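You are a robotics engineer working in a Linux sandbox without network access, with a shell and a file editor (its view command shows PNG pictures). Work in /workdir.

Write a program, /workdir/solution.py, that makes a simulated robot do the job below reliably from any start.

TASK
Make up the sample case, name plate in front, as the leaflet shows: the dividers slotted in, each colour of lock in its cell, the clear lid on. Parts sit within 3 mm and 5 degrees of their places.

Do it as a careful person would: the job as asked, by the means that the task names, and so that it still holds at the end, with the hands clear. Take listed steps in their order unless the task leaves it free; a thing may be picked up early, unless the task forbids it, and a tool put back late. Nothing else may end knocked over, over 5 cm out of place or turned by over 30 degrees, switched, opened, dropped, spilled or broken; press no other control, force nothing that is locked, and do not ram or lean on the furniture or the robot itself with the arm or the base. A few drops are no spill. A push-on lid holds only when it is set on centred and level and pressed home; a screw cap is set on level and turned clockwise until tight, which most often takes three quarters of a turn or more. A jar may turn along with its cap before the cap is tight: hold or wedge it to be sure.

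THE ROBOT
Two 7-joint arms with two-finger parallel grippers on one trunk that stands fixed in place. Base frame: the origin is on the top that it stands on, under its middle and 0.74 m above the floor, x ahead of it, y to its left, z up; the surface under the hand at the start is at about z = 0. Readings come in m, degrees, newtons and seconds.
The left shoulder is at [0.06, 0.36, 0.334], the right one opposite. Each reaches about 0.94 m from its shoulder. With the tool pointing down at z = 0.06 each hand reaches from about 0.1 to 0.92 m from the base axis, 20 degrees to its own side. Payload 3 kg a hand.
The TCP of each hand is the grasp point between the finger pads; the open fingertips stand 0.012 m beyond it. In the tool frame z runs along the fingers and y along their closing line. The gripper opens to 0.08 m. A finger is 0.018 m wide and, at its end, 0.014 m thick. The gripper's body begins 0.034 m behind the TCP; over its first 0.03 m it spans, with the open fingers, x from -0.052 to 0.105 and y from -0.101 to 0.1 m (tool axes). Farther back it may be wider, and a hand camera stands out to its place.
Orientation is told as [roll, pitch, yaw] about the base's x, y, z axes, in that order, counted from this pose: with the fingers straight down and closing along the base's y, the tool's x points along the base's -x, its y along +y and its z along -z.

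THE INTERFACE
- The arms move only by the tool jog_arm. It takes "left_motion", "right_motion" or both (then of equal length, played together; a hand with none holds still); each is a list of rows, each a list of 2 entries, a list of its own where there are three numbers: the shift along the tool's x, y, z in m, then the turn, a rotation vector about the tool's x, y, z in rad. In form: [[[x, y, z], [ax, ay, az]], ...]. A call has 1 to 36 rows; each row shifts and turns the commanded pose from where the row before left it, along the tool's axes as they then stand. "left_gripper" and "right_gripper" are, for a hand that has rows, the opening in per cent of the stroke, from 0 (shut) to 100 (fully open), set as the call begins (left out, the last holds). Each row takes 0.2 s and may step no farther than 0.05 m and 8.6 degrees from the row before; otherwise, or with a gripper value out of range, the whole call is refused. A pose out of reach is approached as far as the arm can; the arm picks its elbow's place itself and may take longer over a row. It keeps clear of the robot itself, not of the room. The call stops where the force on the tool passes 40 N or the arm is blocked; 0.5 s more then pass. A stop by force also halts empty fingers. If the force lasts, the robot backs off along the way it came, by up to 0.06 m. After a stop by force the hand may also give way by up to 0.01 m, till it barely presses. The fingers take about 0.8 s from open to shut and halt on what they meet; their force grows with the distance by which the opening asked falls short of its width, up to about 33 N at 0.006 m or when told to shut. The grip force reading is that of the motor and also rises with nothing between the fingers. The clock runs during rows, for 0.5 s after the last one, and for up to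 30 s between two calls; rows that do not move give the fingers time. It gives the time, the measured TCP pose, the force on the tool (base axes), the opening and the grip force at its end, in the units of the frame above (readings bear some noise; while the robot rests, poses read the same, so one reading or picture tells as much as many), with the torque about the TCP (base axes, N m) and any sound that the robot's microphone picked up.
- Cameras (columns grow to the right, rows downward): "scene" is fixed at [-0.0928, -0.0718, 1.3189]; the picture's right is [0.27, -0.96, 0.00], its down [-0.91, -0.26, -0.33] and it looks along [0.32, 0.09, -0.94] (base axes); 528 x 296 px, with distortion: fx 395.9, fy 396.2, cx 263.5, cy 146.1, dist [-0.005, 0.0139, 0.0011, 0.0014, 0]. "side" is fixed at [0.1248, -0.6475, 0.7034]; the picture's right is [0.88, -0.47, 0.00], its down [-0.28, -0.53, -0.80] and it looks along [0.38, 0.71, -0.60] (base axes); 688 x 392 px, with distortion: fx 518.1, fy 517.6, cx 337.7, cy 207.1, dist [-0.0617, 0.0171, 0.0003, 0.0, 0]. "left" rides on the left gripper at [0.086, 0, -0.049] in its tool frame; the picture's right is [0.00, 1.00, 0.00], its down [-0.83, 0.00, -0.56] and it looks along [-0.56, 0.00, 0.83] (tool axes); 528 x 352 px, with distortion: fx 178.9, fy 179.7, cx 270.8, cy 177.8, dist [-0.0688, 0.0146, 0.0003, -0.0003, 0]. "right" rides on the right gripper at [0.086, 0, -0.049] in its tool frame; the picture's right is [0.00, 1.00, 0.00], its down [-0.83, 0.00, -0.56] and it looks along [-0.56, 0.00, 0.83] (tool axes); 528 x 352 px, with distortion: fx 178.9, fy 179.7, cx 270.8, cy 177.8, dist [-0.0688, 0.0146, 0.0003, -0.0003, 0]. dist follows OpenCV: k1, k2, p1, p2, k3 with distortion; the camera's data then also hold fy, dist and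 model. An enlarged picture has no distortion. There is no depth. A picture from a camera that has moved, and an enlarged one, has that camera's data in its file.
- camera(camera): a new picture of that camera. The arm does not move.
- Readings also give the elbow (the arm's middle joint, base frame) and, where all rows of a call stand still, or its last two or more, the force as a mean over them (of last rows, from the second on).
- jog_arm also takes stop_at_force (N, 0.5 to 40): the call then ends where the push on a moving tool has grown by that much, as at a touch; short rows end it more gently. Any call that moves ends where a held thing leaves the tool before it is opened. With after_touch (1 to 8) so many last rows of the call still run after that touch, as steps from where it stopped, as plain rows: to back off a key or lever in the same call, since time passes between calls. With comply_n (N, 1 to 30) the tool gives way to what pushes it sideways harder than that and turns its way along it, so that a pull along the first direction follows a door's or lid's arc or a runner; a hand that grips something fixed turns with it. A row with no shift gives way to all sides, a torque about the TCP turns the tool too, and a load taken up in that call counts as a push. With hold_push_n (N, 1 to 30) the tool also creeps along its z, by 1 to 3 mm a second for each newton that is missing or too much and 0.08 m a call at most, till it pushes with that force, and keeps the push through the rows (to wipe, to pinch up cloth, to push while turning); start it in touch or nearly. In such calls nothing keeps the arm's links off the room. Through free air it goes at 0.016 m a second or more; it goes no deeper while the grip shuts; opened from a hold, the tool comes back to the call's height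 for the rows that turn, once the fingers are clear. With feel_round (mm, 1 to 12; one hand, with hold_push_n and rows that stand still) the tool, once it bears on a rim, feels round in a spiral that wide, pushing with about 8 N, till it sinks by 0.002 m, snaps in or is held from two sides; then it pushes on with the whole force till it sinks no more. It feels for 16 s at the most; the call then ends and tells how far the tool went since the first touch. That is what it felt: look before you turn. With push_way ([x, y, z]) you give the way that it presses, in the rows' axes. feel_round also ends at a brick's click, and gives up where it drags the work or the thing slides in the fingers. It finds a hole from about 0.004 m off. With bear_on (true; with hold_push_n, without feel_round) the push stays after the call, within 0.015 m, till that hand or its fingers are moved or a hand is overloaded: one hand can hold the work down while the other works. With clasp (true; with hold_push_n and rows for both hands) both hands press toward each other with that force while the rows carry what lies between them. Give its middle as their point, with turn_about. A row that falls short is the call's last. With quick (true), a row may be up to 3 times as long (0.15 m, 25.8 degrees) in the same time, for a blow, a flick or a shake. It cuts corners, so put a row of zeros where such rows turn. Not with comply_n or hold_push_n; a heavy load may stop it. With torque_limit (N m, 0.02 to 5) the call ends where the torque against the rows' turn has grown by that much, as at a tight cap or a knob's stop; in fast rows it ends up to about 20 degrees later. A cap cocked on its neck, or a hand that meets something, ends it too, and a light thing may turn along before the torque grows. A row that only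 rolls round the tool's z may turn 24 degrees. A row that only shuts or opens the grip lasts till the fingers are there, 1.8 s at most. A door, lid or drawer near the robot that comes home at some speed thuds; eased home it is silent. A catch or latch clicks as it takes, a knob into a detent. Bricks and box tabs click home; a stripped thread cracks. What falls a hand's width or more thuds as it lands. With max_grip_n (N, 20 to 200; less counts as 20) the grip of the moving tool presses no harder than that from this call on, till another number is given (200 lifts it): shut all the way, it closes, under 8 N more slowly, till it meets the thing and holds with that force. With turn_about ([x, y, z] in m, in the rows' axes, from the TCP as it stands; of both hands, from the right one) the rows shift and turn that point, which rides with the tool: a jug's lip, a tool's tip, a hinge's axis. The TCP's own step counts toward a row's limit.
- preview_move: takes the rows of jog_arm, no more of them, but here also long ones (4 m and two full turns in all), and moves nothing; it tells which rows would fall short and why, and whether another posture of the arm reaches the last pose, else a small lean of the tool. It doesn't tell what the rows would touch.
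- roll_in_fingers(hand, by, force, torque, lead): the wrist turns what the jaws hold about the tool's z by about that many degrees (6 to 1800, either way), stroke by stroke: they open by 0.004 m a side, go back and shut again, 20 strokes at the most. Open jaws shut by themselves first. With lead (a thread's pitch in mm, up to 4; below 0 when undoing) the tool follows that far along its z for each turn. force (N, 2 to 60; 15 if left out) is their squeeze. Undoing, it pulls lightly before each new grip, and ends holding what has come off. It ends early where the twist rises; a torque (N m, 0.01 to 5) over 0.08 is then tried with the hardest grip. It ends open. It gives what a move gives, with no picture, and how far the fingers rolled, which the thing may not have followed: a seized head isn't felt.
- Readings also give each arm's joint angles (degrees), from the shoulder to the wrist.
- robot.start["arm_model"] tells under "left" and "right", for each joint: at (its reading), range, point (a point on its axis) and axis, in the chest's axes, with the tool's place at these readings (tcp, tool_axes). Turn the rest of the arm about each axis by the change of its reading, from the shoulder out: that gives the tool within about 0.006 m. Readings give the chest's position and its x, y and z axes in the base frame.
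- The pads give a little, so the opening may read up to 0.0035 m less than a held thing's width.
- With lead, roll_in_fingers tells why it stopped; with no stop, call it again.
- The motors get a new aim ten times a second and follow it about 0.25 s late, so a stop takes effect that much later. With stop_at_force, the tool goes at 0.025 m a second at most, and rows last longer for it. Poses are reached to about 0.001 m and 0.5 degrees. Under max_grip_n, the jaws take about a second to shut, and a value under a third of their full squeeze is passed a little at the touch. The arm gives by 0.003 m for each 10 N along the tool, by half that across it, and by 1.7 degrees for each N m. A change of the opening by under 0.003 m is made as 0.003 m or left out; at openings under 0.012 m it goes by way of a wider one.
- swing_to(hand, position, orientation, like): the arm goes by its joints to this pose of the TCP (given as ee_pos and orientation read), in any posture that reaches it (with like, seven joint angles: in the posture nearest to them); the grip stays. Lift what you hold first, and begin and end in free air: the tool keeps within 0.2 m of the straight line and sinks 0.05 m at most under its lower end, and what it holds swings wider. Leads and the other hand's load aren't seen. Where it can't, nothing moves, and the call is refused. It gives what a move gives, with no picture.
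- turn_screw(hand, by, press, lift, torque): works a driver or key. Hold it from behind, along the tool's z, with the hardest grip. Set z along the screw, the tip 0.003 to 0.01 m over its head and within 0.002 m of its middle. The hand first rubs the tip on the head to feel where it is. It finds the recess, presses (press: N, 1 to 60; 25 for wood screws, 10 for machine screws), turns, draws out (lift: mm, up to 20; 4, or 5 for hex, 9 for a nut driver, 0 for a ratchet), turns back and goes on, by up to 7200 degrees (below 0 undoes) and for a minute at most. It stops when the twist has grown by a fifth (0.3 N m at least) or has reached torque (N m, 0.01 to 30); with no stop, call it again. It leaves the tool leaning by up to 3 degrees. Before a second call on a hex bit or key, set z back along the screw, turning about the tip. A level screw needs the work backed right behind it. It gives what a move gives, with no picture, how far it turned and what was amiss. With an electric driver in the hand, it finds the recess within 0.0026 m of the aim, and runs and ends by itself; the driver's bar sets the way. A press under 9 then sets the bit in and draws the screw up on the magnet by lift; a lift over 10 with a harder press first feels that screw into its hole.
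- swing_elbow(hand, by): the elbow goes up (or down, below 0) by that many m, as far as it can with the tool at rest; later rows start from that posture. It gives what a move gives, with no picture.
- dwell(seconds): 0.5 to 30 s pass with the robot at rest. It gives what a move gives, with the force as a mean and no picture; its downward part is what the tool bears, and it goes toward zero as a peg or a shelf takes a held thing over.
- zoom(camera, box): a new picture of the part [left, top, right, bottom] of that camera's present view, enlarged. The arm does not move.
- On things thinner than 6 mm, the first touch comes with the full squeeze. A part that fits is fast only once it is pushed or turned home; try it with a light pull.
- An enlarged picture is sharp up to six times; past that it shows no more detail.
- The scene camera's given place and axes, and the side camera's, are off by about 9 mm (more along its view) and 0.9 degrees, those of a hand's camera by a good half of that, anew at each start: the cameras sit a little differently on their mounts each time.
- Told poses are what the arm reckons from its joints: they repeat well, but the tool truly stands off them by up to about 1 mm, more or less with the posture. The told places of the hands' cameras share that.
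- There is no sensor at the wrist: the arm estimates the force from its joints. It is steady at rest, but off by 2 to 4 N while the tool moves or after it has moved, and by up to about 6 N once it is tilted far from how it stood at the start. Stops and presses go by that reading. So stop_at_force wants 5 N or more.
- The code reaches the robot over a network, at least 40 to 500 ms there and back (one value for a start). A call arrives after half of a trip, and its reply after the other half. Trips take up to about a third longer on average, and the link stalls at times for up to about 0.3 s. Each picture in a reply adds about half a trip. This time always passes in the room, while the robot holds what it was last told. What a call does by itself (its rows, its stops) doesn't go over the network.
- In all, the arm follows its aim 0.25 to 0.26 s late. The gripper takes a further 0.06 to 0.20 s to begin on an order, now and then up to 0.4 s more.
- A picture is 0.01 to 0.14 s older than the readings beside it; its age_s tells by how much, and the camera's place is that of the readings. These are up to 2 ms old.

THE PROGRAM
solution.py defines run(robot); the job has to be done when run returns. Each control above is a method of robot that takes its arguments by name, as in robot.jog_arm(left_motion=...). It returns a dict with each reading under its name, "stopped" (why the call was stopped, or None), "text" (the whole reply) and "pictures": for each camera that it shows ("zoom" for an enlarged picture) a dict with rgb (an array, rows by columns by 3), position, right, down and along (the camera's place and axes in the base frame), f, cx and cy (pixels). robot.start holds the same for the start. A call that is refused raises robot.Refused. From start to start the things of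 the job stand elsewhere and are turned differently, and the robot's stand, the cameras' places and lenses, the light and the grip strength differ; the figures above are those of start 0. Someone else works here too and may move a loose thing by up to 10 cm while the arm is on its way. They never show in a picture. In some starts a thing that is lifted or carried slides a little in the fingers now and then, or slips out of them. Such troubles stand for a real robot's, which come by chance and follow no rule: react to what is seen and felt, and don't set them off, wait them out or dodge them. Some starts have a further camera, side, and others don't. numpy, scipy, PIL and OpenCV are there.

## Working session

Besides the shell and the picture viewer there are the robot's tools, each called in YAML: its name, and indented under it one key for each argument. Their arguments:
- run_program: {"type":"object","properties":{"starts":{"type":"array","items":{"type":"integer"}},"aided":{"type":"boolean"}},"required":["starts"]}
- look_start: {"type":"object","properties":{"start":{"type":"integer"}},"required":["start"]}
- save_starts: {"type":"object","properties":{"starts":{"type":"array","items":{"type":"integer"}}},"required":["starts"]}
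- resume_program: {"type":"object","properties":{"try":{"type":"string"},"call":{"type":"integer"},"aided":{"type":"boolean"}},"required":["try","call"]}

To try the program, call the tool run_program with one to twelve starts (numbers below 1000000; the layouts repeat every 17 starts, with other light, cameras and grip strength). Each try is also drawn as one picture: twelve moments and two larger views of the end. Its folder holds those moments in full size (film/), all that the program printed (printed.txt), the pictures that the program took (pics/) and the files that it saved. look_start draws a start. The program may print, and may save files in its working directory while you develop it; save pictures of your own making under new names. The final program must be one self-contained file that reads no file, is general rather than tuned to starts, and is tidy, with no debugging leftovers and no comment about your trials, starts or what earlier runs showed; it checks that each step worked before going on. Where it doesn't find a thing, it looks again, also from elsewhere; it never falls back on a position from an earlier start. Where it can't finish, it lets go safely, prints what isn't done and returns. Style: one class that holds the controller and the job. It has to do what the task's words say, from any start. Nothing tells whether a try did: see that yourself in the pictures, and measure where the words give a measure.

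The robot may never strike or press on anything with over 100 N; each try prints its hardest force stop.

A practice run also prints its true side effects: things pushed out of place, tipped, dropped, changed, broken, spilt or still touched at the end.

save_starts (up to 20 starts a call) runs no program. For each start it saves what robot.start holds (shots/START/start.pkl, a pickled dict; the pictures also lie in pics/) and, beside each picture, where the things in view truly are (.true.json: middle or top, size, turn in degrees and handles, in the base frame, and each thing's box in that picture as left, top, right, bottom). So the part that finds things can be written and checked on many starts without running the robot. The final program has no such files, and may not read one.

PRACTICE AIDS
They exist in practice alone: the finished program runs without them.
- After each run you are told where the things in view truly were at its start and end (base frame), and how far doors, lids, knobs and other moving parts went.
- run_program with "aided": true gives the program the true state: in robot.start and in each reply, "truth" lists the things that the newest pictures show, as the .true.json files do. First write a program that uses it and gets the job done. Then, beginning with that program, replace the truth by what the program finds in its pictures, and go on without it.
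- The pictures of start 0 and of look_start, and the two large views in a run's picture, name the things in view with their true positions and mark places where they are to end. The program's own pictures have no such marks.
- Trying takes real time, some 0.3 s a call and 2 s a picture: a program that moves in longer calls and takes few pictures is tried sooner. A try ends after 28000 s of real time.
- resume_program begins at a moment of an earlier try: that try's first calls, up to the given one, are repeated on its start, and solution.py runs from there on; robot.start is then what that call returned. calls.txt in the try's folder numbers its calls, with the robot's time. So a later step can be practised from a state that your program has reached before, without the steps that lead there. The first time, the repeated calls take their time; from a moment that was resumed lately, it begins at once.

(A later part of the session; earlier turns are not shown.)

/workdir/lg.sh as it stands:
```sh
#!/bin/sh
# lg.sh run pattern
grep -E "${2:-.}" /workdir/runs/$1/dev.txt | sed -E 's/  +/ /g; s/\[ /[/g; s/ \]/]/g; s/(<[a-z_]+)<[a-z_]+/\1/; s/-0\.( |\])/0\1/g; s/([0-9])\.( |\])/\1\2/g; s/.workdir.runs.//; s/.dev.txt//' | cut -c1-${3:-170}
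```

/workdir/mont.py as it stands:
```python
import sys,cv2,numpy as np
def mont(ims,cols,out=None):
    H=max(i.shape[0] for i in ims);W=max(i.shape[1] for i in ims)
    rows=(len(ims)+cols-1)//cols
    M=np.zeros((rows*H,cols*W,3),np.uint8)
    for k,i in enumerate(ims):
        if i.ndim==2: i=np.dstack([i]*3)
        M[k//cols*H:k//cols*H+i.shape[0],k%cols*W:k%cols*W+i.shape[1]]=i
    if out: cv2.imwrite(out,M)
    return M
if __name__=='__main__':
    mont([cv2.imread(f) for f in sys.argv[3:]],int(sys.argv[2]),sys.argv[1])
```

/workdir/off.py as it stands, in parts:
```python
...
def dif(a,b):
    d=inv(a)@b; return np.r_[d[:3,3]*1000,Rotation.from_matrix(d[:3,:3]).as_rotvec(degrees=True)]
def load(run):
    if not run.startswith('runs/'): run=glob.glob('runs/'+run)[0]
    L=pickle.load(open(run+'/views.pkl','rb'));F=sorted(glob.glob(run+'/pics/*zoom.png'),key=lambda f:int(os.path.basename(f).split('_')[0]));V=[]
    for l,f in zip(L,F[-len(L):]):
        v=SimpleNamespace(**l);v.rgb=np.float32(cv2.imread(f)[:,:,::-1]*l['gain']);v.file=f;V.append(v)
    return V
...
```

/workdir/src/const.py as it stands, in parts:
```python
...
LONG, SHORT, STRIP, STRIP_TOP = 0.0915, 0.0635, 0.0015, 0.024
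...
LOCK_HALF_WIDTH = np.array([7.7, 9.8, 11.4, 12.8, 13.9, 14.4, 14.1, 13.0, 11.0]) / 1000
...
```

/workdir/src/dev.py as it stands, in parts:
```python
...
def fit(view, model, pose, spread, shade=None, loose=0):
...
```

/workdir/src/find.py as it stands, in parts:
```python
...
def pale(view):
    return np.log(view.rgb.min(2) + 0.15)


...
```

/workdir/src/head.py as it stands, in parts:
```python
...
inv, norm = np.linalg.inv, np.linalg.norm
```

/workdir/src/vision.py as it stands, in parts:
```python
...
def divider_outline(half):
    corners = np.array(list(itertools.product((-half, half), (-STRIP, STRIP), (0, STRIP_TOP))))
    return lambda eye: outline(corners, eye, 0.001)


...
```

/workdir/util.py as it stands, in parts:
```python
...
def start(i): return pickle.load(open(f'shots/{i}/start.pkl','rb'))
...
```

```bash
cd /workdir && sed -n 26,44p runs/014_start9/calls.txt | cut -c1-330; python3 off.py 014_start5 11 014_start13 11 014_start9 11
```

```text
26 92.1 s jog_arm
27 95.3 s jog_arm
28 96.9 s dwell
29 98.4 s jog_arm
30 100.0 s dwell
31 102.0 s jog_arm
32 103.6 s dwell
33 108.2 s jog_arm
34 112.8 s jog_arm
35 112.8 s zoom
36 117.8 s jog_arm
37 125.8 s jog_arm
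38 126.8 s jog_arm
39 126.9 s zoom
40 128.2 s jog_arm
41 130.2 s jog_arm
42 132.0 s jog_arm
43 136.0 s jog_arm
44 138.0 s jog_arm
```

View /workdir/v/a.png

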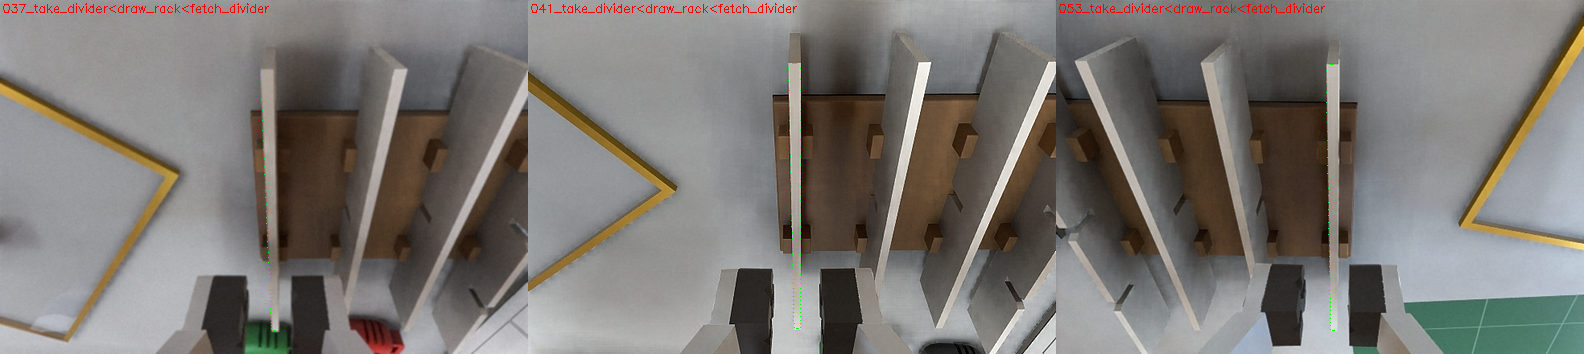

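```bash
cd /workdir && grep -l preview runs/*/calls.txt | head; grep -rh -i -m2 "fall short\|would reach\|posture" runs/*/printed.txt runs/*/*.txt 2>/dev/null | sort | uniq | cut -c1-500 | head -6; ls runs/014_start9 | head -20; ./lg.sh 014_start13 '.' 200 | tail -22
```

```text
runs/006_start1/calls.txt
[0.12, 0.18, 0.02] -90 left hand would fall short: row 1 (row 1: joint 4 at its end (1 is at the shoulder); short by 0.087 m and 21.0 degrees; no clear posture reaches the last pose from here; it does with the tool turned by [11.0, 11.0, 0.0] degrees about the base axes)
[0.12, 0.18, 0.02] 0 left hand would fall short: row 1 (row 1: joint 4 at its end (1 is at the shoulder); short by 0.087 m and 0.0 degrees; no clear posture reaches the last pose from here; it does with the tool turned by [11.0, 11.0, 0.0] degrees about the base axes)
calls.txt
dev.txt
film
film.png
pics
printed.txt
solution.py
views.pkl
[94 t883] cell [1 0.4 0.2] 0.96 blu err [1.1 0.1 0] -1.5 tilt 0
[94 t883] cell [-0.8 0 0.4] 0.96 pur err [0.9 0.9 0] -0.2 tilt 0
[94 t883] cell [-0.2 0.9 0] 0.95 whi err [0.4 0.3 0] 0.4 tilt 0
[94 t883] cell [-0.3 0.7 -0.6] 0.57 bla err [0.9 0.9 0] -3.2 tilt 0
[94 t883] STEP check the locks True
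[94 t901] TROUBLE RuntimeError('the right hand does not get there')
[94 t905] TROUBLE RuntimeError('the right hand does not get there')
[95 t909] find_lid [239.5 314.9 38.1] 1.00
[96 t921] fit put_lid<close_lid ase lid [-0.1 -0.1 0 0 0 0] 0.63 err [1.2 -0.3 -0.5] 0.1 tilt 0
[96 t928] feel grasp<put_lid -0.1 [0.6 -0.4 -0.1 0.3 0.1 0.1] [0.2, -1.6, 0.6]
[96 t930] grasp right [0.7 -0.4 0 0.3 0.1 0.1] 0.0214 [47.8, 59.2, 33.8, 85.5, -40.4, 48.1, -91.8]
[97 t936] fit refit_case<hover_at_case le case [-0.3 -0.3 0 0 0 0.2] 0.86 err [0.3 -0.1 0] 0.1 tilt 0
[98 t936] fit put_lid<close_lid ase lid [0.2 -1.3 -0.2 -0.3 -1.5 -0.6] 0.19 err [-2.2 -2.3 2.6] -1.2 tilt 17
[98 t940] STOP follow<move stopped in row 5 (right hand): the force on the tool changed by as much as was asked; the commanded pose now l [0.2715, 0.0153, 0.0547] [1.2, 0.1, 2.2] 0.0214
[98 t943] feel put_lid<close_lid 8.6 [0.1 -0.7 8.6 -0.1 0.3 -0.1] [0.8, 0.5, 2.1]
[99 t946] fit refit_case<hover_at_case le case [-0.3 -0.3 0 0 0 0.1] 0.85 err [-0.1 0 0] -0.5 tilt 0
[100 t946] fit put_lid<close_lid ase lid [0 1.4 -0.4 -1.3 -1.2 0.3] 0.65 err [-0.5 -1.3 -0.5] -0.4 tilt 3
[100 t953] feel put_lid<close_lid 1.7 [-0.8 -0.5 1.7 0.2 -0.2 0.2] [-0.8, -1.5, 6.7]
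[101 t964] fit refit_case<inspect le case [-0.1 0 0 0 0 0] 0.89 err [0.6 0 0] -0.4 tilt 0
[101 t964] fit lid_on_case<close_lid ase lid [-0.4 -0.6 0 0 0 0.1] 0.61 err [0.2 -0.2 0.5] -0.3 tilt 0
[101 t964] STEP put the lid on True
[101 t971] END [('lon', '0.5', '0', '0'), ('sho', '0.9', '0', '0'), ('sho', '0.5', '0', '0'), ('sho', '0.4', '0', '0'), ('red', '0.6', '0', '0'), ('ora', '0.5', '0', '0'), ('yel', '1.4', '0', '0'), ('
```

```bash
cd /workdir && ./lg.sh 014_start10 'yellow|leaflet|TROUB|take_div' 160 | head -16; ./lg.sh 014_start13 'blue|slide' 160 | head -14;  ./lg.sh 014_start4 'white|TROUB|take_div' 160 | head -20
```

```text
[9 t68] find_leaflet [490.9 144.5 0.8]
[9 t68] find_locks yellow [132 94.1 158.6] 0.26 [549.3 -27.2 96.2] 0.22
[9 t68] find_locks yellow [488.1 -177 3.9] 0.56 [118.1 167.5 -83.9] 0.29
[11 t100] fit take_divider<fetch_divider divider [0 1 0 0 0 -0.1] 0.98 err [-0.1 0.5 0] -0.3 tilt 0
[11 t105] feel grasp<take_divider -0.0 [-0.1 -0.3 0 -0.3 -0.2 0.1] [1.5, 1.1, -0.5]
[16 t154] fit take_divider<fetch_divider divider [0.1 1 0 0 0 0] 0.73 err [0.4 0 0] -0.2 tilt 0
[16 t158] feel grasp<take_divider 0.3 [-0.1 0.6 0.3 0.4 0.1 0.1] [2.6, 0.5, -0.8]
[21 t208] fit take_divider<fetch_divider divider [-0.1 0.8 0 0 0 -0.1] 0.63 err [-0.6 -0.1 0] -0.2 tilt 0
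[21 t210] TROUBLE RuntimeError('the divider is not where it was')
[23 t224] fit take_divider<fetch_divider divider [-0.1 0.3 0 0 0 -0.1] 0.69 err [-0.3 -0.2 0] -0.2 tilt 0
[23 t225] TROUBLE RuntimeError('the divider is not where it was')
[25 t239] fit take_divider<fetch_divider divider [-0.1 0.2 0 0 0 -0.1] 0.70 err [-0.2 -0.3 0] -0.2 tilt 0
[25 t245] feel grasp<take_divider -0.5 [-1 -0.6 -0.5 -0.2 -0.1 0.1] [0.7, 1.6, 0.7]
[32 t318] fit take_divider<fetch_divider divider [0.1 -0.8 0 0 0 -0.3] 1.00 err [0.7 0.1 0] -0.4 tilt 0
[32 t324] feel grasp<take_divider 0.1 [0.4 0 0.1 0 0.1 0.1] [0.6, 0.2, -0.4]
[48 t474] find_locks yellow [487.8 -177 4.6] 0.86 [476.1 -178 36.4] 0.16
[9 t65] find_locks blue [461 -42 6.6] 0.84 [451.3 -43.2 -173] 0.30
[9 t65] find_locks blue [462 -41.6 5.5] 0.80 [341.1 -280.6 7] 0.33
[42 t392] feel slide<make_room -0.0 [0.2 1 0 0 0 0.4] [0.0, -2.3, -0.5]
[42 t397] slide [-8 0 0 0 0 0]
[43 t416] feel slide<make_room 0.2 [0 0 0.2 0.2 0 0.1] [-1.4, -0.5, 0.6]
[43 t420] slide [-8 0 0 0 0 0]
[63 t580] feel slide<centre_lock 0.1 [-0.3 -0.3 0.1 -0.2 0.4 0] [-0.9, -1.8, 0.1]
[63 t584] slide [0.6 1.3 0 0 0 -1.3]
[65 t594] find_locks blue [462.2 -40.1 5.7] 0.94 [443.9 -45.7 -151] 0.15
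[69 t638] feel slide<centre_lock 6.0 [0.3 0.3 6 0 0.2 -0.3] [-0.4, -2.4, 0.9]
[70 t649] feel slide<centre_lock -0.7 [0.2 -0.6 -0.7 -0.1 0.1 0.3] [0.2, -1.9, -0.4]
[70 t654] slide [-4.9 0.1 0 0 0 1.1]
[71 t665] feel slide<centre_lock 0.0 [-0.6 0.2 0 0.1 -0.2 0] [-0.6, -1.4, -0.6]
[71 t669] slide [-3.3 -0.1 0 0 0 -0.1]
[9 t70] find_locks white [355 64.4 -14.6] 0.84 [684.6 196.9 -27.1] 0.54
[9 t70] find_locks white [356.1 64.5 -13.9] 0.63 [606.4 -332.4 81.4] 0.44
[12 t179] TROUBLE RuntimeError('the right hand does not get there')
[14 t188] TROUBLE RuntimeError('that divider is not in the rack')
[16 t198] TROUBLE RuntimeError('that divider is not in the rack')
[18 t221] fit take_divider<fetch_divider divider [2.8 -3.9 0 0 0 0.8] 0.42 err [-170.6 -359.4 0] 5.8 tilt 0
[18 t223] TROUBLE RuntimeError('the divider is not where it was')
[23 t257] fit take_divider<draw_rack divider [-1.5 0.1 0 0 0 -0.9] 1.00 err [0.3 0 0] -0.2 tilt 0
[23 t264] feel grasp<take_divider 0.2 [0.5 -0.4 0.2 0.4 -0.1 0.2] [-0.6, -0.4, 1.4]
[25 t286] fit take_divider<fetch_divider divider [0.6 0.7 0 0 0 -0.1] 1.00 err [0.7 -0.4 0] -0.5 tilt 0
[25 t291] feel grasp<take_divider -0.0 [0 0.1 0 -0.3 -0.1 0.2] [0.4, -0.8, 1.6]
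[30 t331] fit take_divider<fetch_divider divider [-0.4 0.4 0 0 0 -0.1] 0.87 err [0.7 0.2 0] -0.6 tilt 0
[30 t336] feel grasp<take_divider 0.2 [-0.2 0 0.2 -0.1 -0.1 0.1] [0.6, -0.3, 2.8]
[35 t374] fit take_divider<fetch_divider divider [0.3 0.5 0 0 0 0] 0.98 err [0.3 0.5 0] -0.6 tilt 0
[35 t381] feel grasp<take_divider -0.0 [0 0 0 0 0.1 -0.3] [-0.3, 0.8, 1.6]
[40 t420] fit take_divider<fetch_divider divider [0 0.9 0 0 0 -0.1] 1.00 err [0 -0.2 0] -0.3 tilt 0
[40 t425] feel grasp<take_divider 0.1 [-0.2 0.2 0.1 -0.1 0.1 -0.1] [1.2, 0.5, 1.9]
[76 t731] find_locks white [356.1 65.6 -13.6] 0.79 [333.1 70.2 172.9] 0.14
[77 t737] TROUBLE RuntimeError('the lock is not where it was')
[78 t741] find_locks white [321.7 124.9 -14.2] 0.72 [308.9 128.2 -19.1] 0.14
```

```bash
cd /workdir && for s in 4 9 13 15; do echo == $s; ./lg.sh 014_start$s 'fit lay_lock' 160 | sed 's/fit lay_lock<attempt le lock//'; done; ./lg.sh 014_start13 '^\[(68|69|70|71) ' 150
```

```text
== 4
[47 t484]  [-2.1 0.4 1.3 0 2.2 0] 0.89 err [-0.6 0.7 1] 0.1 tilt 1
[53 t536]  [-1.7 0.4 1.3 0 2 0] 0.88 err [-0.6 0.4 1.1] -0.0 tilt 1
[58 t572]  [-2 0.4 1 0 1.8 0] 0.91 err [-1.2 -0.1 1.1] 0.4 tilt 1
[63 t612]  [-2 0.5 1.2 0 1.8 0] 0.93 err [-1.3 0.6 0.6] 0.1 tilt 0
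[68 t659]  [-1.6 -0.3 1.1 0 1.4 0] 0.85 err [-0.7 0 1] -0.6 tilt 0
[73 t697]  [-2 -0.3 1 0 1.6 0] 0.88 err [-0.6 0.1 0.7] 0.3 tilt 1
[82 t764]  [-1.8 -0.5 1.3 0 2.3 0] 0.87 err [-1.4 -0.5 1] 0.9 tilt 1
[87 t814]  [-1.4 -0.4 0.8 0 2 0] 0.90 err [0.1 -0.2 1] 1.2 tilt 1
== 9
[36 t356]  [-2.6 0.2 1.7 0 2.1 0] 0.92 err [-0.6 0.1 1] -0.3 tilt 1
[43 t418]  [-2.1 0.2 1.5 0 2 0] 0.88 err [-1.4 0 1] 0.6 tilt 0
[48 t450]  [-2.1 0.3 1.4 0 1.8 0] 0.90 err [-1.2 -0.2 1.3] -0.5 tilt 1
[53 t486]  [-2.3 0.3 1.6 0 1.9 0] 0.89 err [-1.2 -0.2 1.2] -0.4 tilt 1
[58 t531]  [-2.2 0.3 1.2 0 1.8 0] 0.91 err [-1.4 -0.3 1.2] -0.7 tilt 0
[64 t592]  [-2.7 0.3 1.5 0 2.1 0] 0.91 err [-1.7 0.2 1.5] -1.0 tilt 0
[70 t641]  [-1.9 0.2 1.2 0 1.9 0] 0.85 err [-1.4 0.3 1.5] 0.4 tilt 0
[75 t675]  [-2.1 0.3 1.3 0 2.1 0] 0.94 err [-1.2 0.2 1.1] -1.0 tilt 1
== 13
[47 t450]  [-2.4 0.2 1.5 0 1.8 0] 0.92 err [-0.9 0.9 1] 0.4 tilt 1
[52 t484]  [-2.1 0.2 1.5 0 2.3 0] 0.91 err [-0.9 0.7 1.6] 0.3 tilt 1
[57 t519]  [-2.2 0.2 1.6 0 1.7 0] 0.89 err [-1.5 0.1 0.9] 0.0 tilt 0
[62 t559]  [-2.5 0.2 1.5 0 2.3 0] 0.88 err [-0.6 0.8 1.1] 0.2 tilt 1
[68 t615]  [-2.7 0.2 1.5 0 1.8 0] 0.90 err [-1.7 0.9 1.1] 0.1 tilt 0
[77 t716]  [-5.1 0.2 1.6 0 1.8 0] 0.90 err [-1.6 0.6 1.2] -0.8 tilt 0
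[83 t763]  [-1.7 0.2 1.4 0 0.7 0] 0.78 err [-0.8 0 1.6] 0.4 tilt 1
[88 t808]  [-2.7 0.2 1.6 0 2 0] 0.91 err [-1.3 0.9 1.2] 0.2 tilt 1
== 15
[36 t412]  [-2.5 -0.2 1.4 0 2 0] 0.90 err [-1.4 -0.3 1.5] 0.4 tilt 0
[44 t507]  [-2.1 -0.1 1.5 0 1.8 0] 0.88 err [-1.8 -0.5 1.3] -0.6 tilt 0
[49 t557]  [-1 -0.1 1.3 0 2 0] 0.90 err [-2 -0.2 1.9] 0.6 tilt 1
[55 t617]  [-2.5 -0.2 1.4 0 1.7 0] 0.91 err [-1.9 0.1 1.4] -0.2 tilt 0
[61 t678]  [1.7 0.1 1.3 0 0.2 0] 0.76 err [1.6 0.5 1] 0.0 tilt 0
[66 t735]  [-0.9 -0.1 1.3 0 -2.1 0] 0.70 err [-0.4 0.3 1] 0.7 tilt 1
[71 t779]  [-2 -0.1 1.3 0 1.8 0] 0.84 err [-1.2 0.1 1.6] -0.3 tilt 1
[76 t829]  [-7.5 -0.1 1.3 0 0.6 0] 0.85 err [-1.3 -0.2 1.2] 0.4 tilt 1
[68 t615] fit lay_lock<attempt le lock [-2.7 0.2 1.5 0 1.8 0] 0.90 err [-1.7 0.9 1.1] 0.1 tilt 0
[68 t622] feel lay_lock<attempt 0.5 [-0.1 -0.8 0.5 0 0 -0.1] [-1.4, -1.0, -1.1]
[69 t628] fit refit_case<inspect le case [0 0 0 0 0 0] 0.98 err [1.3 -0.1 0] 0.3 tilt 0
[69 t628] cell [2.7 1.4 5.3] 0.55 blu err [-1.4 3.3 -7] 6.6 tilt 24
[69 t634] STOP follow<move stopped in row 6 (left hand): the force on the tool changed by as much as was asked; the commanded pose now li [0.2584, 0.0
[69 t638] feel slide<centre_lock 6.0 [0.3 0.3 6 0 0.2 -0.3] [-0.4, -2.4, 0.9]
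[69 t639] TROUBLE RuntimeError('the fingertips met something above the lock')
[70 t642] fit refit_case<inspect le case [0 -0.1 0 0 0 0] 0.99 err [1.3 -0.2 0] 0.3 tilt 0
[70 t642] cell [4.9 -0.2 -1.1] 0.97 blu err [1.4 1.1 0] -0.9 tilt 0
[70 t649] feel slide<centre_lock -0.7 [0.2 -0.6 -0.7 -0.1 0.1 0.3] [0.2, -1.9, -0.4]
[70 t654] slide [-4.9 0.1 0 0 0 1.1]
[71 t656] fit refit_case<inspect le case [-0.1 0 0 0 0 0] 0.99 err [1.1 -0.2 0] 0.3 tilt 0
[71 t656] cell [3.3 0.1 0.1] 0.98 blu err [0.6 0.8 0] -1.7 tilt 0
[71 t665] feel slide<centre_lock 0.0 [-0.6 0.2 0 0.1 -0.2 0] [-0.6, -1.4, -0.6]
[71 t669] slide [-3.3 -0.1 0 0 0 -0.1]
```

```bash
cd /workdir && python3 off.py 014_start13 68 69 98 014_start15 $(./lg.sh 014_start15 'fit lay_lock' | cut -c2-3 | sed -n '1p;7p;8p')
```

```text
(no output)
```

View /workdir/v/a.png

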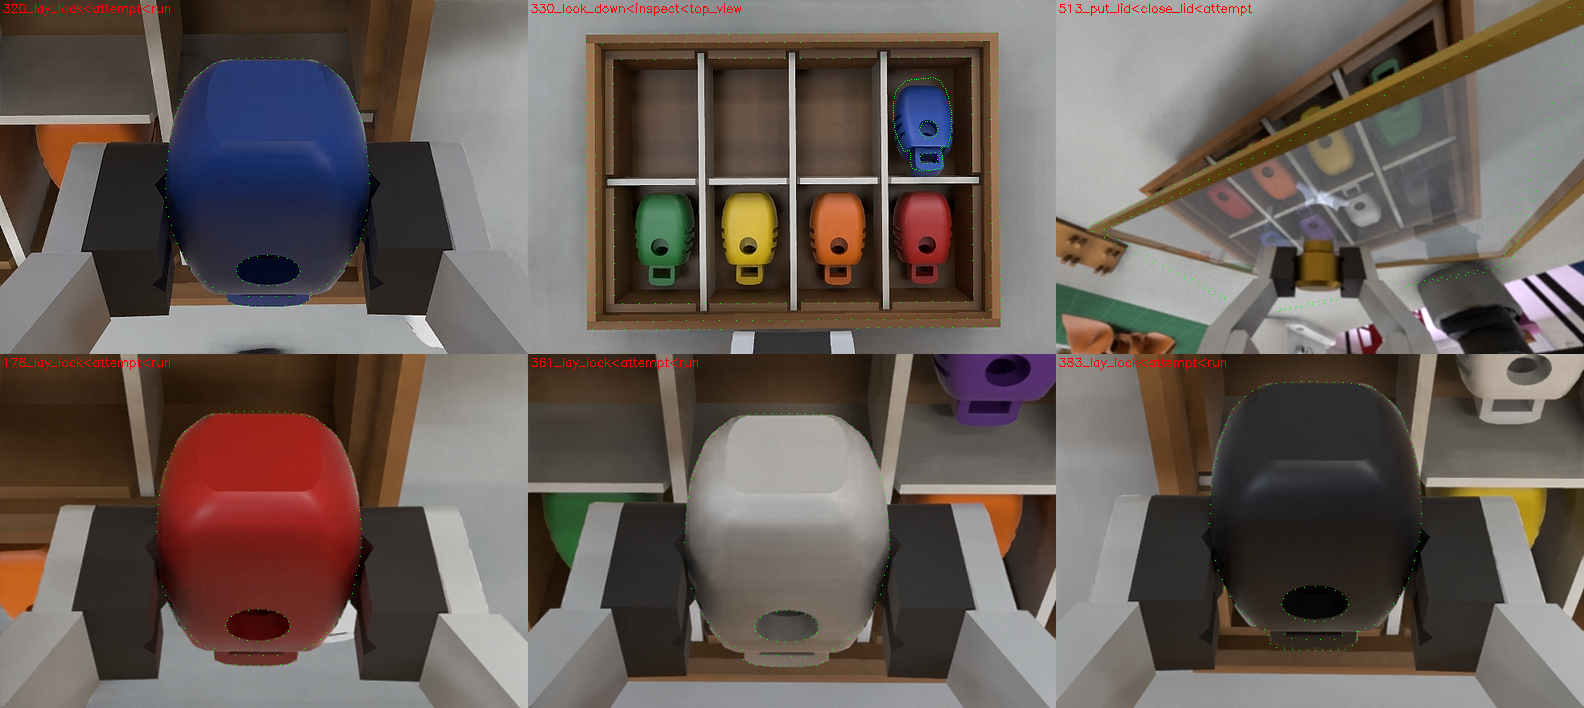

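```bash
cd /workdir && cat > t3.py <<'E'
import off
from off import *
W=LOCK_HALF_WIDTH.copy();S=[]
for s in (4,9,13,15):
    S+=[(s,v) for v in load(f'014_start{s}') if v.tag.startswith('lay_lock')]
for k in (1,1.015,1.03):
    off.LOCK_HALF_WIDTH[:]=W*k;R=[]
    for s,v in S:
        _,p0,_,_,_=v.fits[0]
        p,q=fit(v,lock_model,p0,[.008,0,0,0,0,0],loose=[0,.001,.002,0,4,0]);R.append(np.r_[dif(p0,p)[[0,2,4]],q])
    R=np.array(R);print(k,np.median(R,0),R.std(0),R[-16:,0],R[:,3].min())
E
python3 t3.py
```

```text
1 [-2.13  1.36  1.83  0.88] [1.33 0.19 0.47 0.04] [-2.4  -1.98 -2.14 -2.48 -2.62 -5.03 -1.65 -2.63 -2.49 -2.14 -1.02 -2.52  1.69 -2.46 -1.94 -7.54] 0.7619047619047619
1.015 [-1.35  0.93  1.48  0.89] [1.21 0.17 0.51 0.02] [-1.47 -1.15 -1.35 -1.53 -1.71 -4.27 -0.65 -0.95 -1.72 -1.47 -0.35 -1.64  0.91 -1.72 -1.06 -6.8 ] 0.8415841584158416
1.03 [-0.87  0.61  1.29  0.88] [1.11 0.19 0.53 0.03] [-0.88 -0.61 -0.92 -1.21 -1.12 -3.62  0.13 -0.32 -1.07 -1.03  0.14 -1.27  0.22 -1.26 -0.86 -6.07] 0.8282828282828283
```

```bash
cd /workdir && for s in 4 9 10 13 15; do echo == $s; ./lg.sh 014_start$s 'insert_divider|check_divider' 160 | grep -v refit | sed -E 's/(_divider)?<slot_divider( divider)?//; s/(feel insert [-0-9.]*).*/\1/; s/^\[([0-9]+) t[0-9]+\]/\1/' | paste -sd' ' | sed 's/ \([0-9]* fit insert\)/\n\1/g' | sed -E 's/[0-9]+ (feel|fit check)/\1/g'; done; python3 -c "
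import pickle;s=pickle.load(open('shots/0/start.pkl','rb'));m=s['arm_model']['left'];print({k:v for k,v in m.items() if k!='joints'} if isinstance(m,dict) else '');[print(j) for j in m['joints']]"
```

```text
== 4
27 fit insert [-0.2 0.3 1.8 0.1 0 -0.4] 0.99 err [0.1 0.1 1.6] -0.5 tilt 0 feel insert 2.1 fit check [0.9 0 1.1 0 -0.1 0] 0.98 err [-0.7 0.1 1.1] 0.0 tilt 0
32 fit insert [0 0.5 1.8 0.2 0 -0.4] 1.00 err [0.2 0.7 1.3] -0.3 tilt 0 feel insert 2.0 fit check [0 0 0.4 0 0.1 0] 0.87 err [0.1 0 0.4] -0.0 tilt 0
37 fit insert [-0.3 0.5 1.8 0.2 -0.1 -0.4] 1.00 err [0.6 0.3 2] -0.3 tilt 0 feel insert 2.0 fit check [0 0 1 0 0.2 0] 1.00 err [0.5 0.3 1] -0.0 tilt 0
42 fit insert [-0.2 0.5 1.6 0.1 0.1 -0.4] 1.00 err [0 0.7 1.3] -0.5 tilt 0 feel insert 2.2 fit check [-1.3 0 1.7 0 0.3 0] 1.00 err [-1.7 -0.2 1.7] 0.0 tilt 0
== 9
15 fit insert [-0.1 0.2 2.7 0.2 -0.3 -0.3] 0.96 err [0.1 -0.7 2.8] -0.3 tilt 0 feel insert 2.1 fit check [0.8 0 1.6 0 -0.3 0] 0.98 err [0.1 -0.1 1.6] -0.6 tilt 0 feel check 2.9 [-0.1 -0.4 2.9 -0.3 0 -0.2] [-0.9, -1.6, 8.5] fit check [0.8 0 1.6 0 -0.2 0] 0.99 err [0.2 0.1 1.6] -0.6 tilt 0
21 fit insert [-0.5 0.3 2.6 0.2 0 -0.3] 1.00 err [-0.2 -0.3 2.2] 0.1 tilt 0 feel insert 2.1 fit check [-0.4 0 1.1 0 -0.4 0] 0.79 err [-0.8 -0.3 1.1] -0.6 tilt 0
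26 fit insert [-0.5 0.4 2.7 0.2 -0.1 -0.3] 1.00 err [-0.2 -0.3 2.4] -0.0 tilt 0 feel insert 2.2 fit check [0 0 0.3 0 -0.3 0] 0.99 err [0.3 0.4 0.3] -0.6 tilt 0
31 fit insert [-0.8 0.4 2.6 0.2 0.2 -0.3] 1.00 err [-0.3 0.1 2.1] -0.0 tilt 0 feel insert 2.2 fit check [0 0 1 0 0.8 0] 1.00 err [-0.4 -0.4 1] 0.4 tilt 0
== 10
13 fit insert [-0.5 0.1 4 -0.1 0.2 -0.1] 1.00 err [0.4 -0.2 3.9] 0.2 tilt 0 feel insert 2.1 fit check [0.7 0 1.8 0 0 0] 0.54 err [-0.3 -0.5 1.8] 0.2 tilt 0
18 fit insert [-0.9 0 5.5 -0.1 0 0] 1.00 err [-0.6 0.1 5.3] 0.3 tilt 0 feel insert 1.8 fit check [0 0 0.7 0 0.1 0] 0.72 err [-0.3 0 0.7] 0.3 tilt 0
27 fit insert [-1 0.1 5.1 -0.1 0.1 0] 1.00 err [0 0.1 5] 0.2 tilt 0 feel insert 31.8
29 fit insert [0.1 0 5.2 0 -0.1 0] 1.00 err [-0.6 0 5.2] 0.2 tilt 0 feel insert 2.1 fit check [0.3 0 1.4 0 0 0] 0.80 err [0.4 -0.1 1.4] 0.2 tilt 0
34 fit insert [-0.4 0.5 3.6 0.1 -0.1 -0.2] 1.00 err [-0.5 0.6 3.4] 0.1 tilt 0 feel insert 2.1 fit check [-0.6 0 1.4 0 -0.5 0] 0.92 err [-1.4 0.8 1.4] 0.0 tilt 0
== 13
15 fit insert [-0.9 0.2 1.8 0 0 0] 0.99 err [0.7 0.2 1.9] -0.4 tilt 0 feel insert 2.1 fit check [0 0 0.1 0 0.1 0] 0.95 err [0.5 0.7 0.1] 0.2 tilt 0
20 fit insert [-0.5 0.2 2.4 0 0 0] 1.00 err [0.6 0.7 2.3] -0.0 tilt 0 feel insert 1.8 fit check [0 0 0.1 0 0.7 0] 1.00 err [0.4 -0.1 0.1] 0.2 tilt 0
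35 fit insert [-0.4 0.2 2.4 0 0.2 0] 1.00 err [0 0 2.5] -0.1 tilt 0 feel insert 2.4 fit check [0 0 1.2 0 0 0] 1.00 err [-0.1 0.5 1.2] 0.2 tilt 0
40 fit insert [-0.7 0.2 2.3 0 0.1 0] 1.00 err [0.6 0.4 2.1] 0.1 tilt 0 feel insert 2.2 fit check [0 0 0.9 0 0.2 0] 0.98 err [0.2 0.5 0.9] -0.8 tilt 0
== 15
15 fit insert [-1 -0.1 3.3 0.1 0.1 0.3] 1.00 err [-0.4 0.5 3.3] 0.0 tilt 0 feel insert 2.1 fit check [-0.6 0 1.2 0 -0.2 0] 0.99 err [-0.6 0.7 1.2] 0.8 tilt 0
20 fit insert [-1 -0.3 4.7 0.1 -0.2 0.3] 1.00 err [-0.3 -0.5 4.4] 0.7 tilt 0 feel insert 1.9 fit check [0 0 -0.1 0 0 0] 0.99 err [-1.1 -0.1 -0.1] -0.2 tilt 0
25 fit insert [-1.1 -0.3 4.9 0 -0.3 0.3] 1.00 err [-0.4 0.2 4.6] -0.0 tilt 0 feel insert 2.1 fit check [0.4 0 0.8 0 -0.5 0] 1.00 err [-0.1 0.2 0.8] 0.7 tilt 0
30 fit insert [-0.9 -0.3 4.7 0.1 -0.3 0.3] 1.00 err [-0.8 0.2 4.6] 0.4 tilt 0 feel insert 1.8 fit check [0.5 0 0.8 0 -0.2 0] 0.99 err [0.3 -0.2 0.8] 0.7 tilt 0
{'at': [13.55, 10.04, 5.38, 104.28, -1.01, 65.73, 19.18], 'range': [[-164.0, 164.0], [-99.0, 99.0], [-164.0, 164.0], [6.0, 174.0], [-164.0, 164.0], [-33.0, 179.0], [-209.0, 119.0]], 'point': [[0.06, 0.36, 0.0], [0.06, 0.36, 0.0], [0.1135, 0.3471, 0.3112], [0.1904, 0.3206, 0.2969], [0.5533, 0.1953, 0.2142], [0.5533, 0.1953, 0.2142], [0.6364, 0.1662, 0.1072]], 'axis': [[0.0, 0.0, -1.0], [0.2343, 0.9722, 0.0], [-0.1695, 0.0408, -0.9847], [0.3231, 0.9462, -0.0164], [-0.8605, 0.3009, 0.411], [0.3299, 0.944, -0.0003], [0.0001, 0.0003, 1.0]], 'slides': [False, False, False, False, False, False, False], 'tcp': [0.6363, 0.1662, 0.0072], 'tool_axes': [[-1.0, 0.0014, 0.0001], [0.0014, 1.0, -0.0003], [-0.0001, -0.0003, -1.0]]}Traceback (most recent call last):
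  File "<string>", line 2, in <module>
    import pickle;s=pickle.load(open('shots/0/start.pkl','rb'));m=s['arm_model']['left'];print({k:v for k,v in m.items() if k!='joints'} if isinstance(m,dict) else '');[print(j) for j in m['joints']]
                                                                                                                                                                                           ~^^^^^^^^^^
KeyError: 'joints'
```

```bash
cd /workdir && ./lg.sh 014_start10 '^\[(26|27|28|29) ' 260 | sed 's/the force on the tool changed by as much as was asked; the commanded pose now l//'; cat > t4.py <<'E'
from off import *
for s in (4,10,15):
  for v in load(f'014_start{s}'):
    if v.tag.startswith('insert'):
        _,p0,_,_,_=v.fits[0];half=LONG if abs((inv(v.hand)@p0)[0,3]-.014)<.008 else SHORT
        p,q=fit(v,divider_outline(half),p0,[0.012, 0.001, 0, 0, 0, 0], pale(v), [0, 0, 0, 0.3, 0, 0.5]);print(s,dif(p0,p),q)
E
python3 t4.py; python3 off.py 014_start10 26 27 14
```

```text
[26 t253] fit refit_case<hover_at_case le case [-0.2 0 0 0 0 0] 0.81 err [0.8 0.1 0] 0.2 tilt 0
[27 t253] fit insert_divider<slot_divider divider [-1 0.1 5.1 -0.1 0.1 0] 1.00 err [0 0.1 5] 0.2 tilt 0
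[27 t259] STOP follow<move stopped in row 4 (right hand):  [0.2511, -0.068, 0.0572] [0.0, 0.9, 0.2] 0.0024
[27 t263] feel insert_divider<slot_divider 31.8 [0.5 0.2 31.8 0.4 -0.1 0] [-0.1, 0.8, 0.2]
[28 t265] fit refit_case<hover_at_case le case [0.1 0 0 0 0 0] 0.89 err [1.1 0.1 0] 0.2 tilt 0
[29 t265] fit insert_divider<slot_divider divider [0.1 0 5.2 0 -0.1 0] 1.00 err [-0.6 0 5.2] 0.2 tilt 0
[29 t272] STOP follow<move stopped in row 13 (right hand): the force on the tool changed by as much as was asked; the commanded pose now [0.2507, -0.0678, 0.0276] [1.2, 1.7, -1.2] 0.0024
[29 t277] feel insert_divider<slot_divider 2.1 [0.1 0.2 2.1 -0.1 0 -0.4] [1.4, 1.6, -1.4]
4 [ 0.03  0.23 -0.    0.39  0.   -0.42] 0.9940119760479041
4 [ 0.23  0.43  0.    0.49  0.   -0.42] 1.0
4 [-0.12  0.42  0.    0.48  0.   -0.43] 1.0
4 [-0.01  0.41 -0.    0.43  0.   -0.42] 1.0
10 [-0.11  0.2   0.   -0.12 -0.   -0.01] 0.9940828402366864
10 [-0.42  0.18  0.   -0.06 -0.   -0.02] 0.8590604026845637
10 [-0.53  0.28  0.   -0.05  0.    0.06] 0.9319727891156463
10 [ 0.6  -0.11  0.   -1.11 -0.   -0.02] 1.0
10 [ 0.02  0.5  -0.    0.09  0.   -0.2 ] 1.0
15 [-0.27 -0.34 -0.   -0.7   0.    0.23] 1.0
15 [-0.08 -0.2  -0.   -0.03 -0.    0.31] 1.0
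15 [-0.2  -0.17 -0.    0.    0.    0.35] 0.9797297297297297
15 [-0.06 -0.19  0.    0.01 -0.    0.32] 1.0
```

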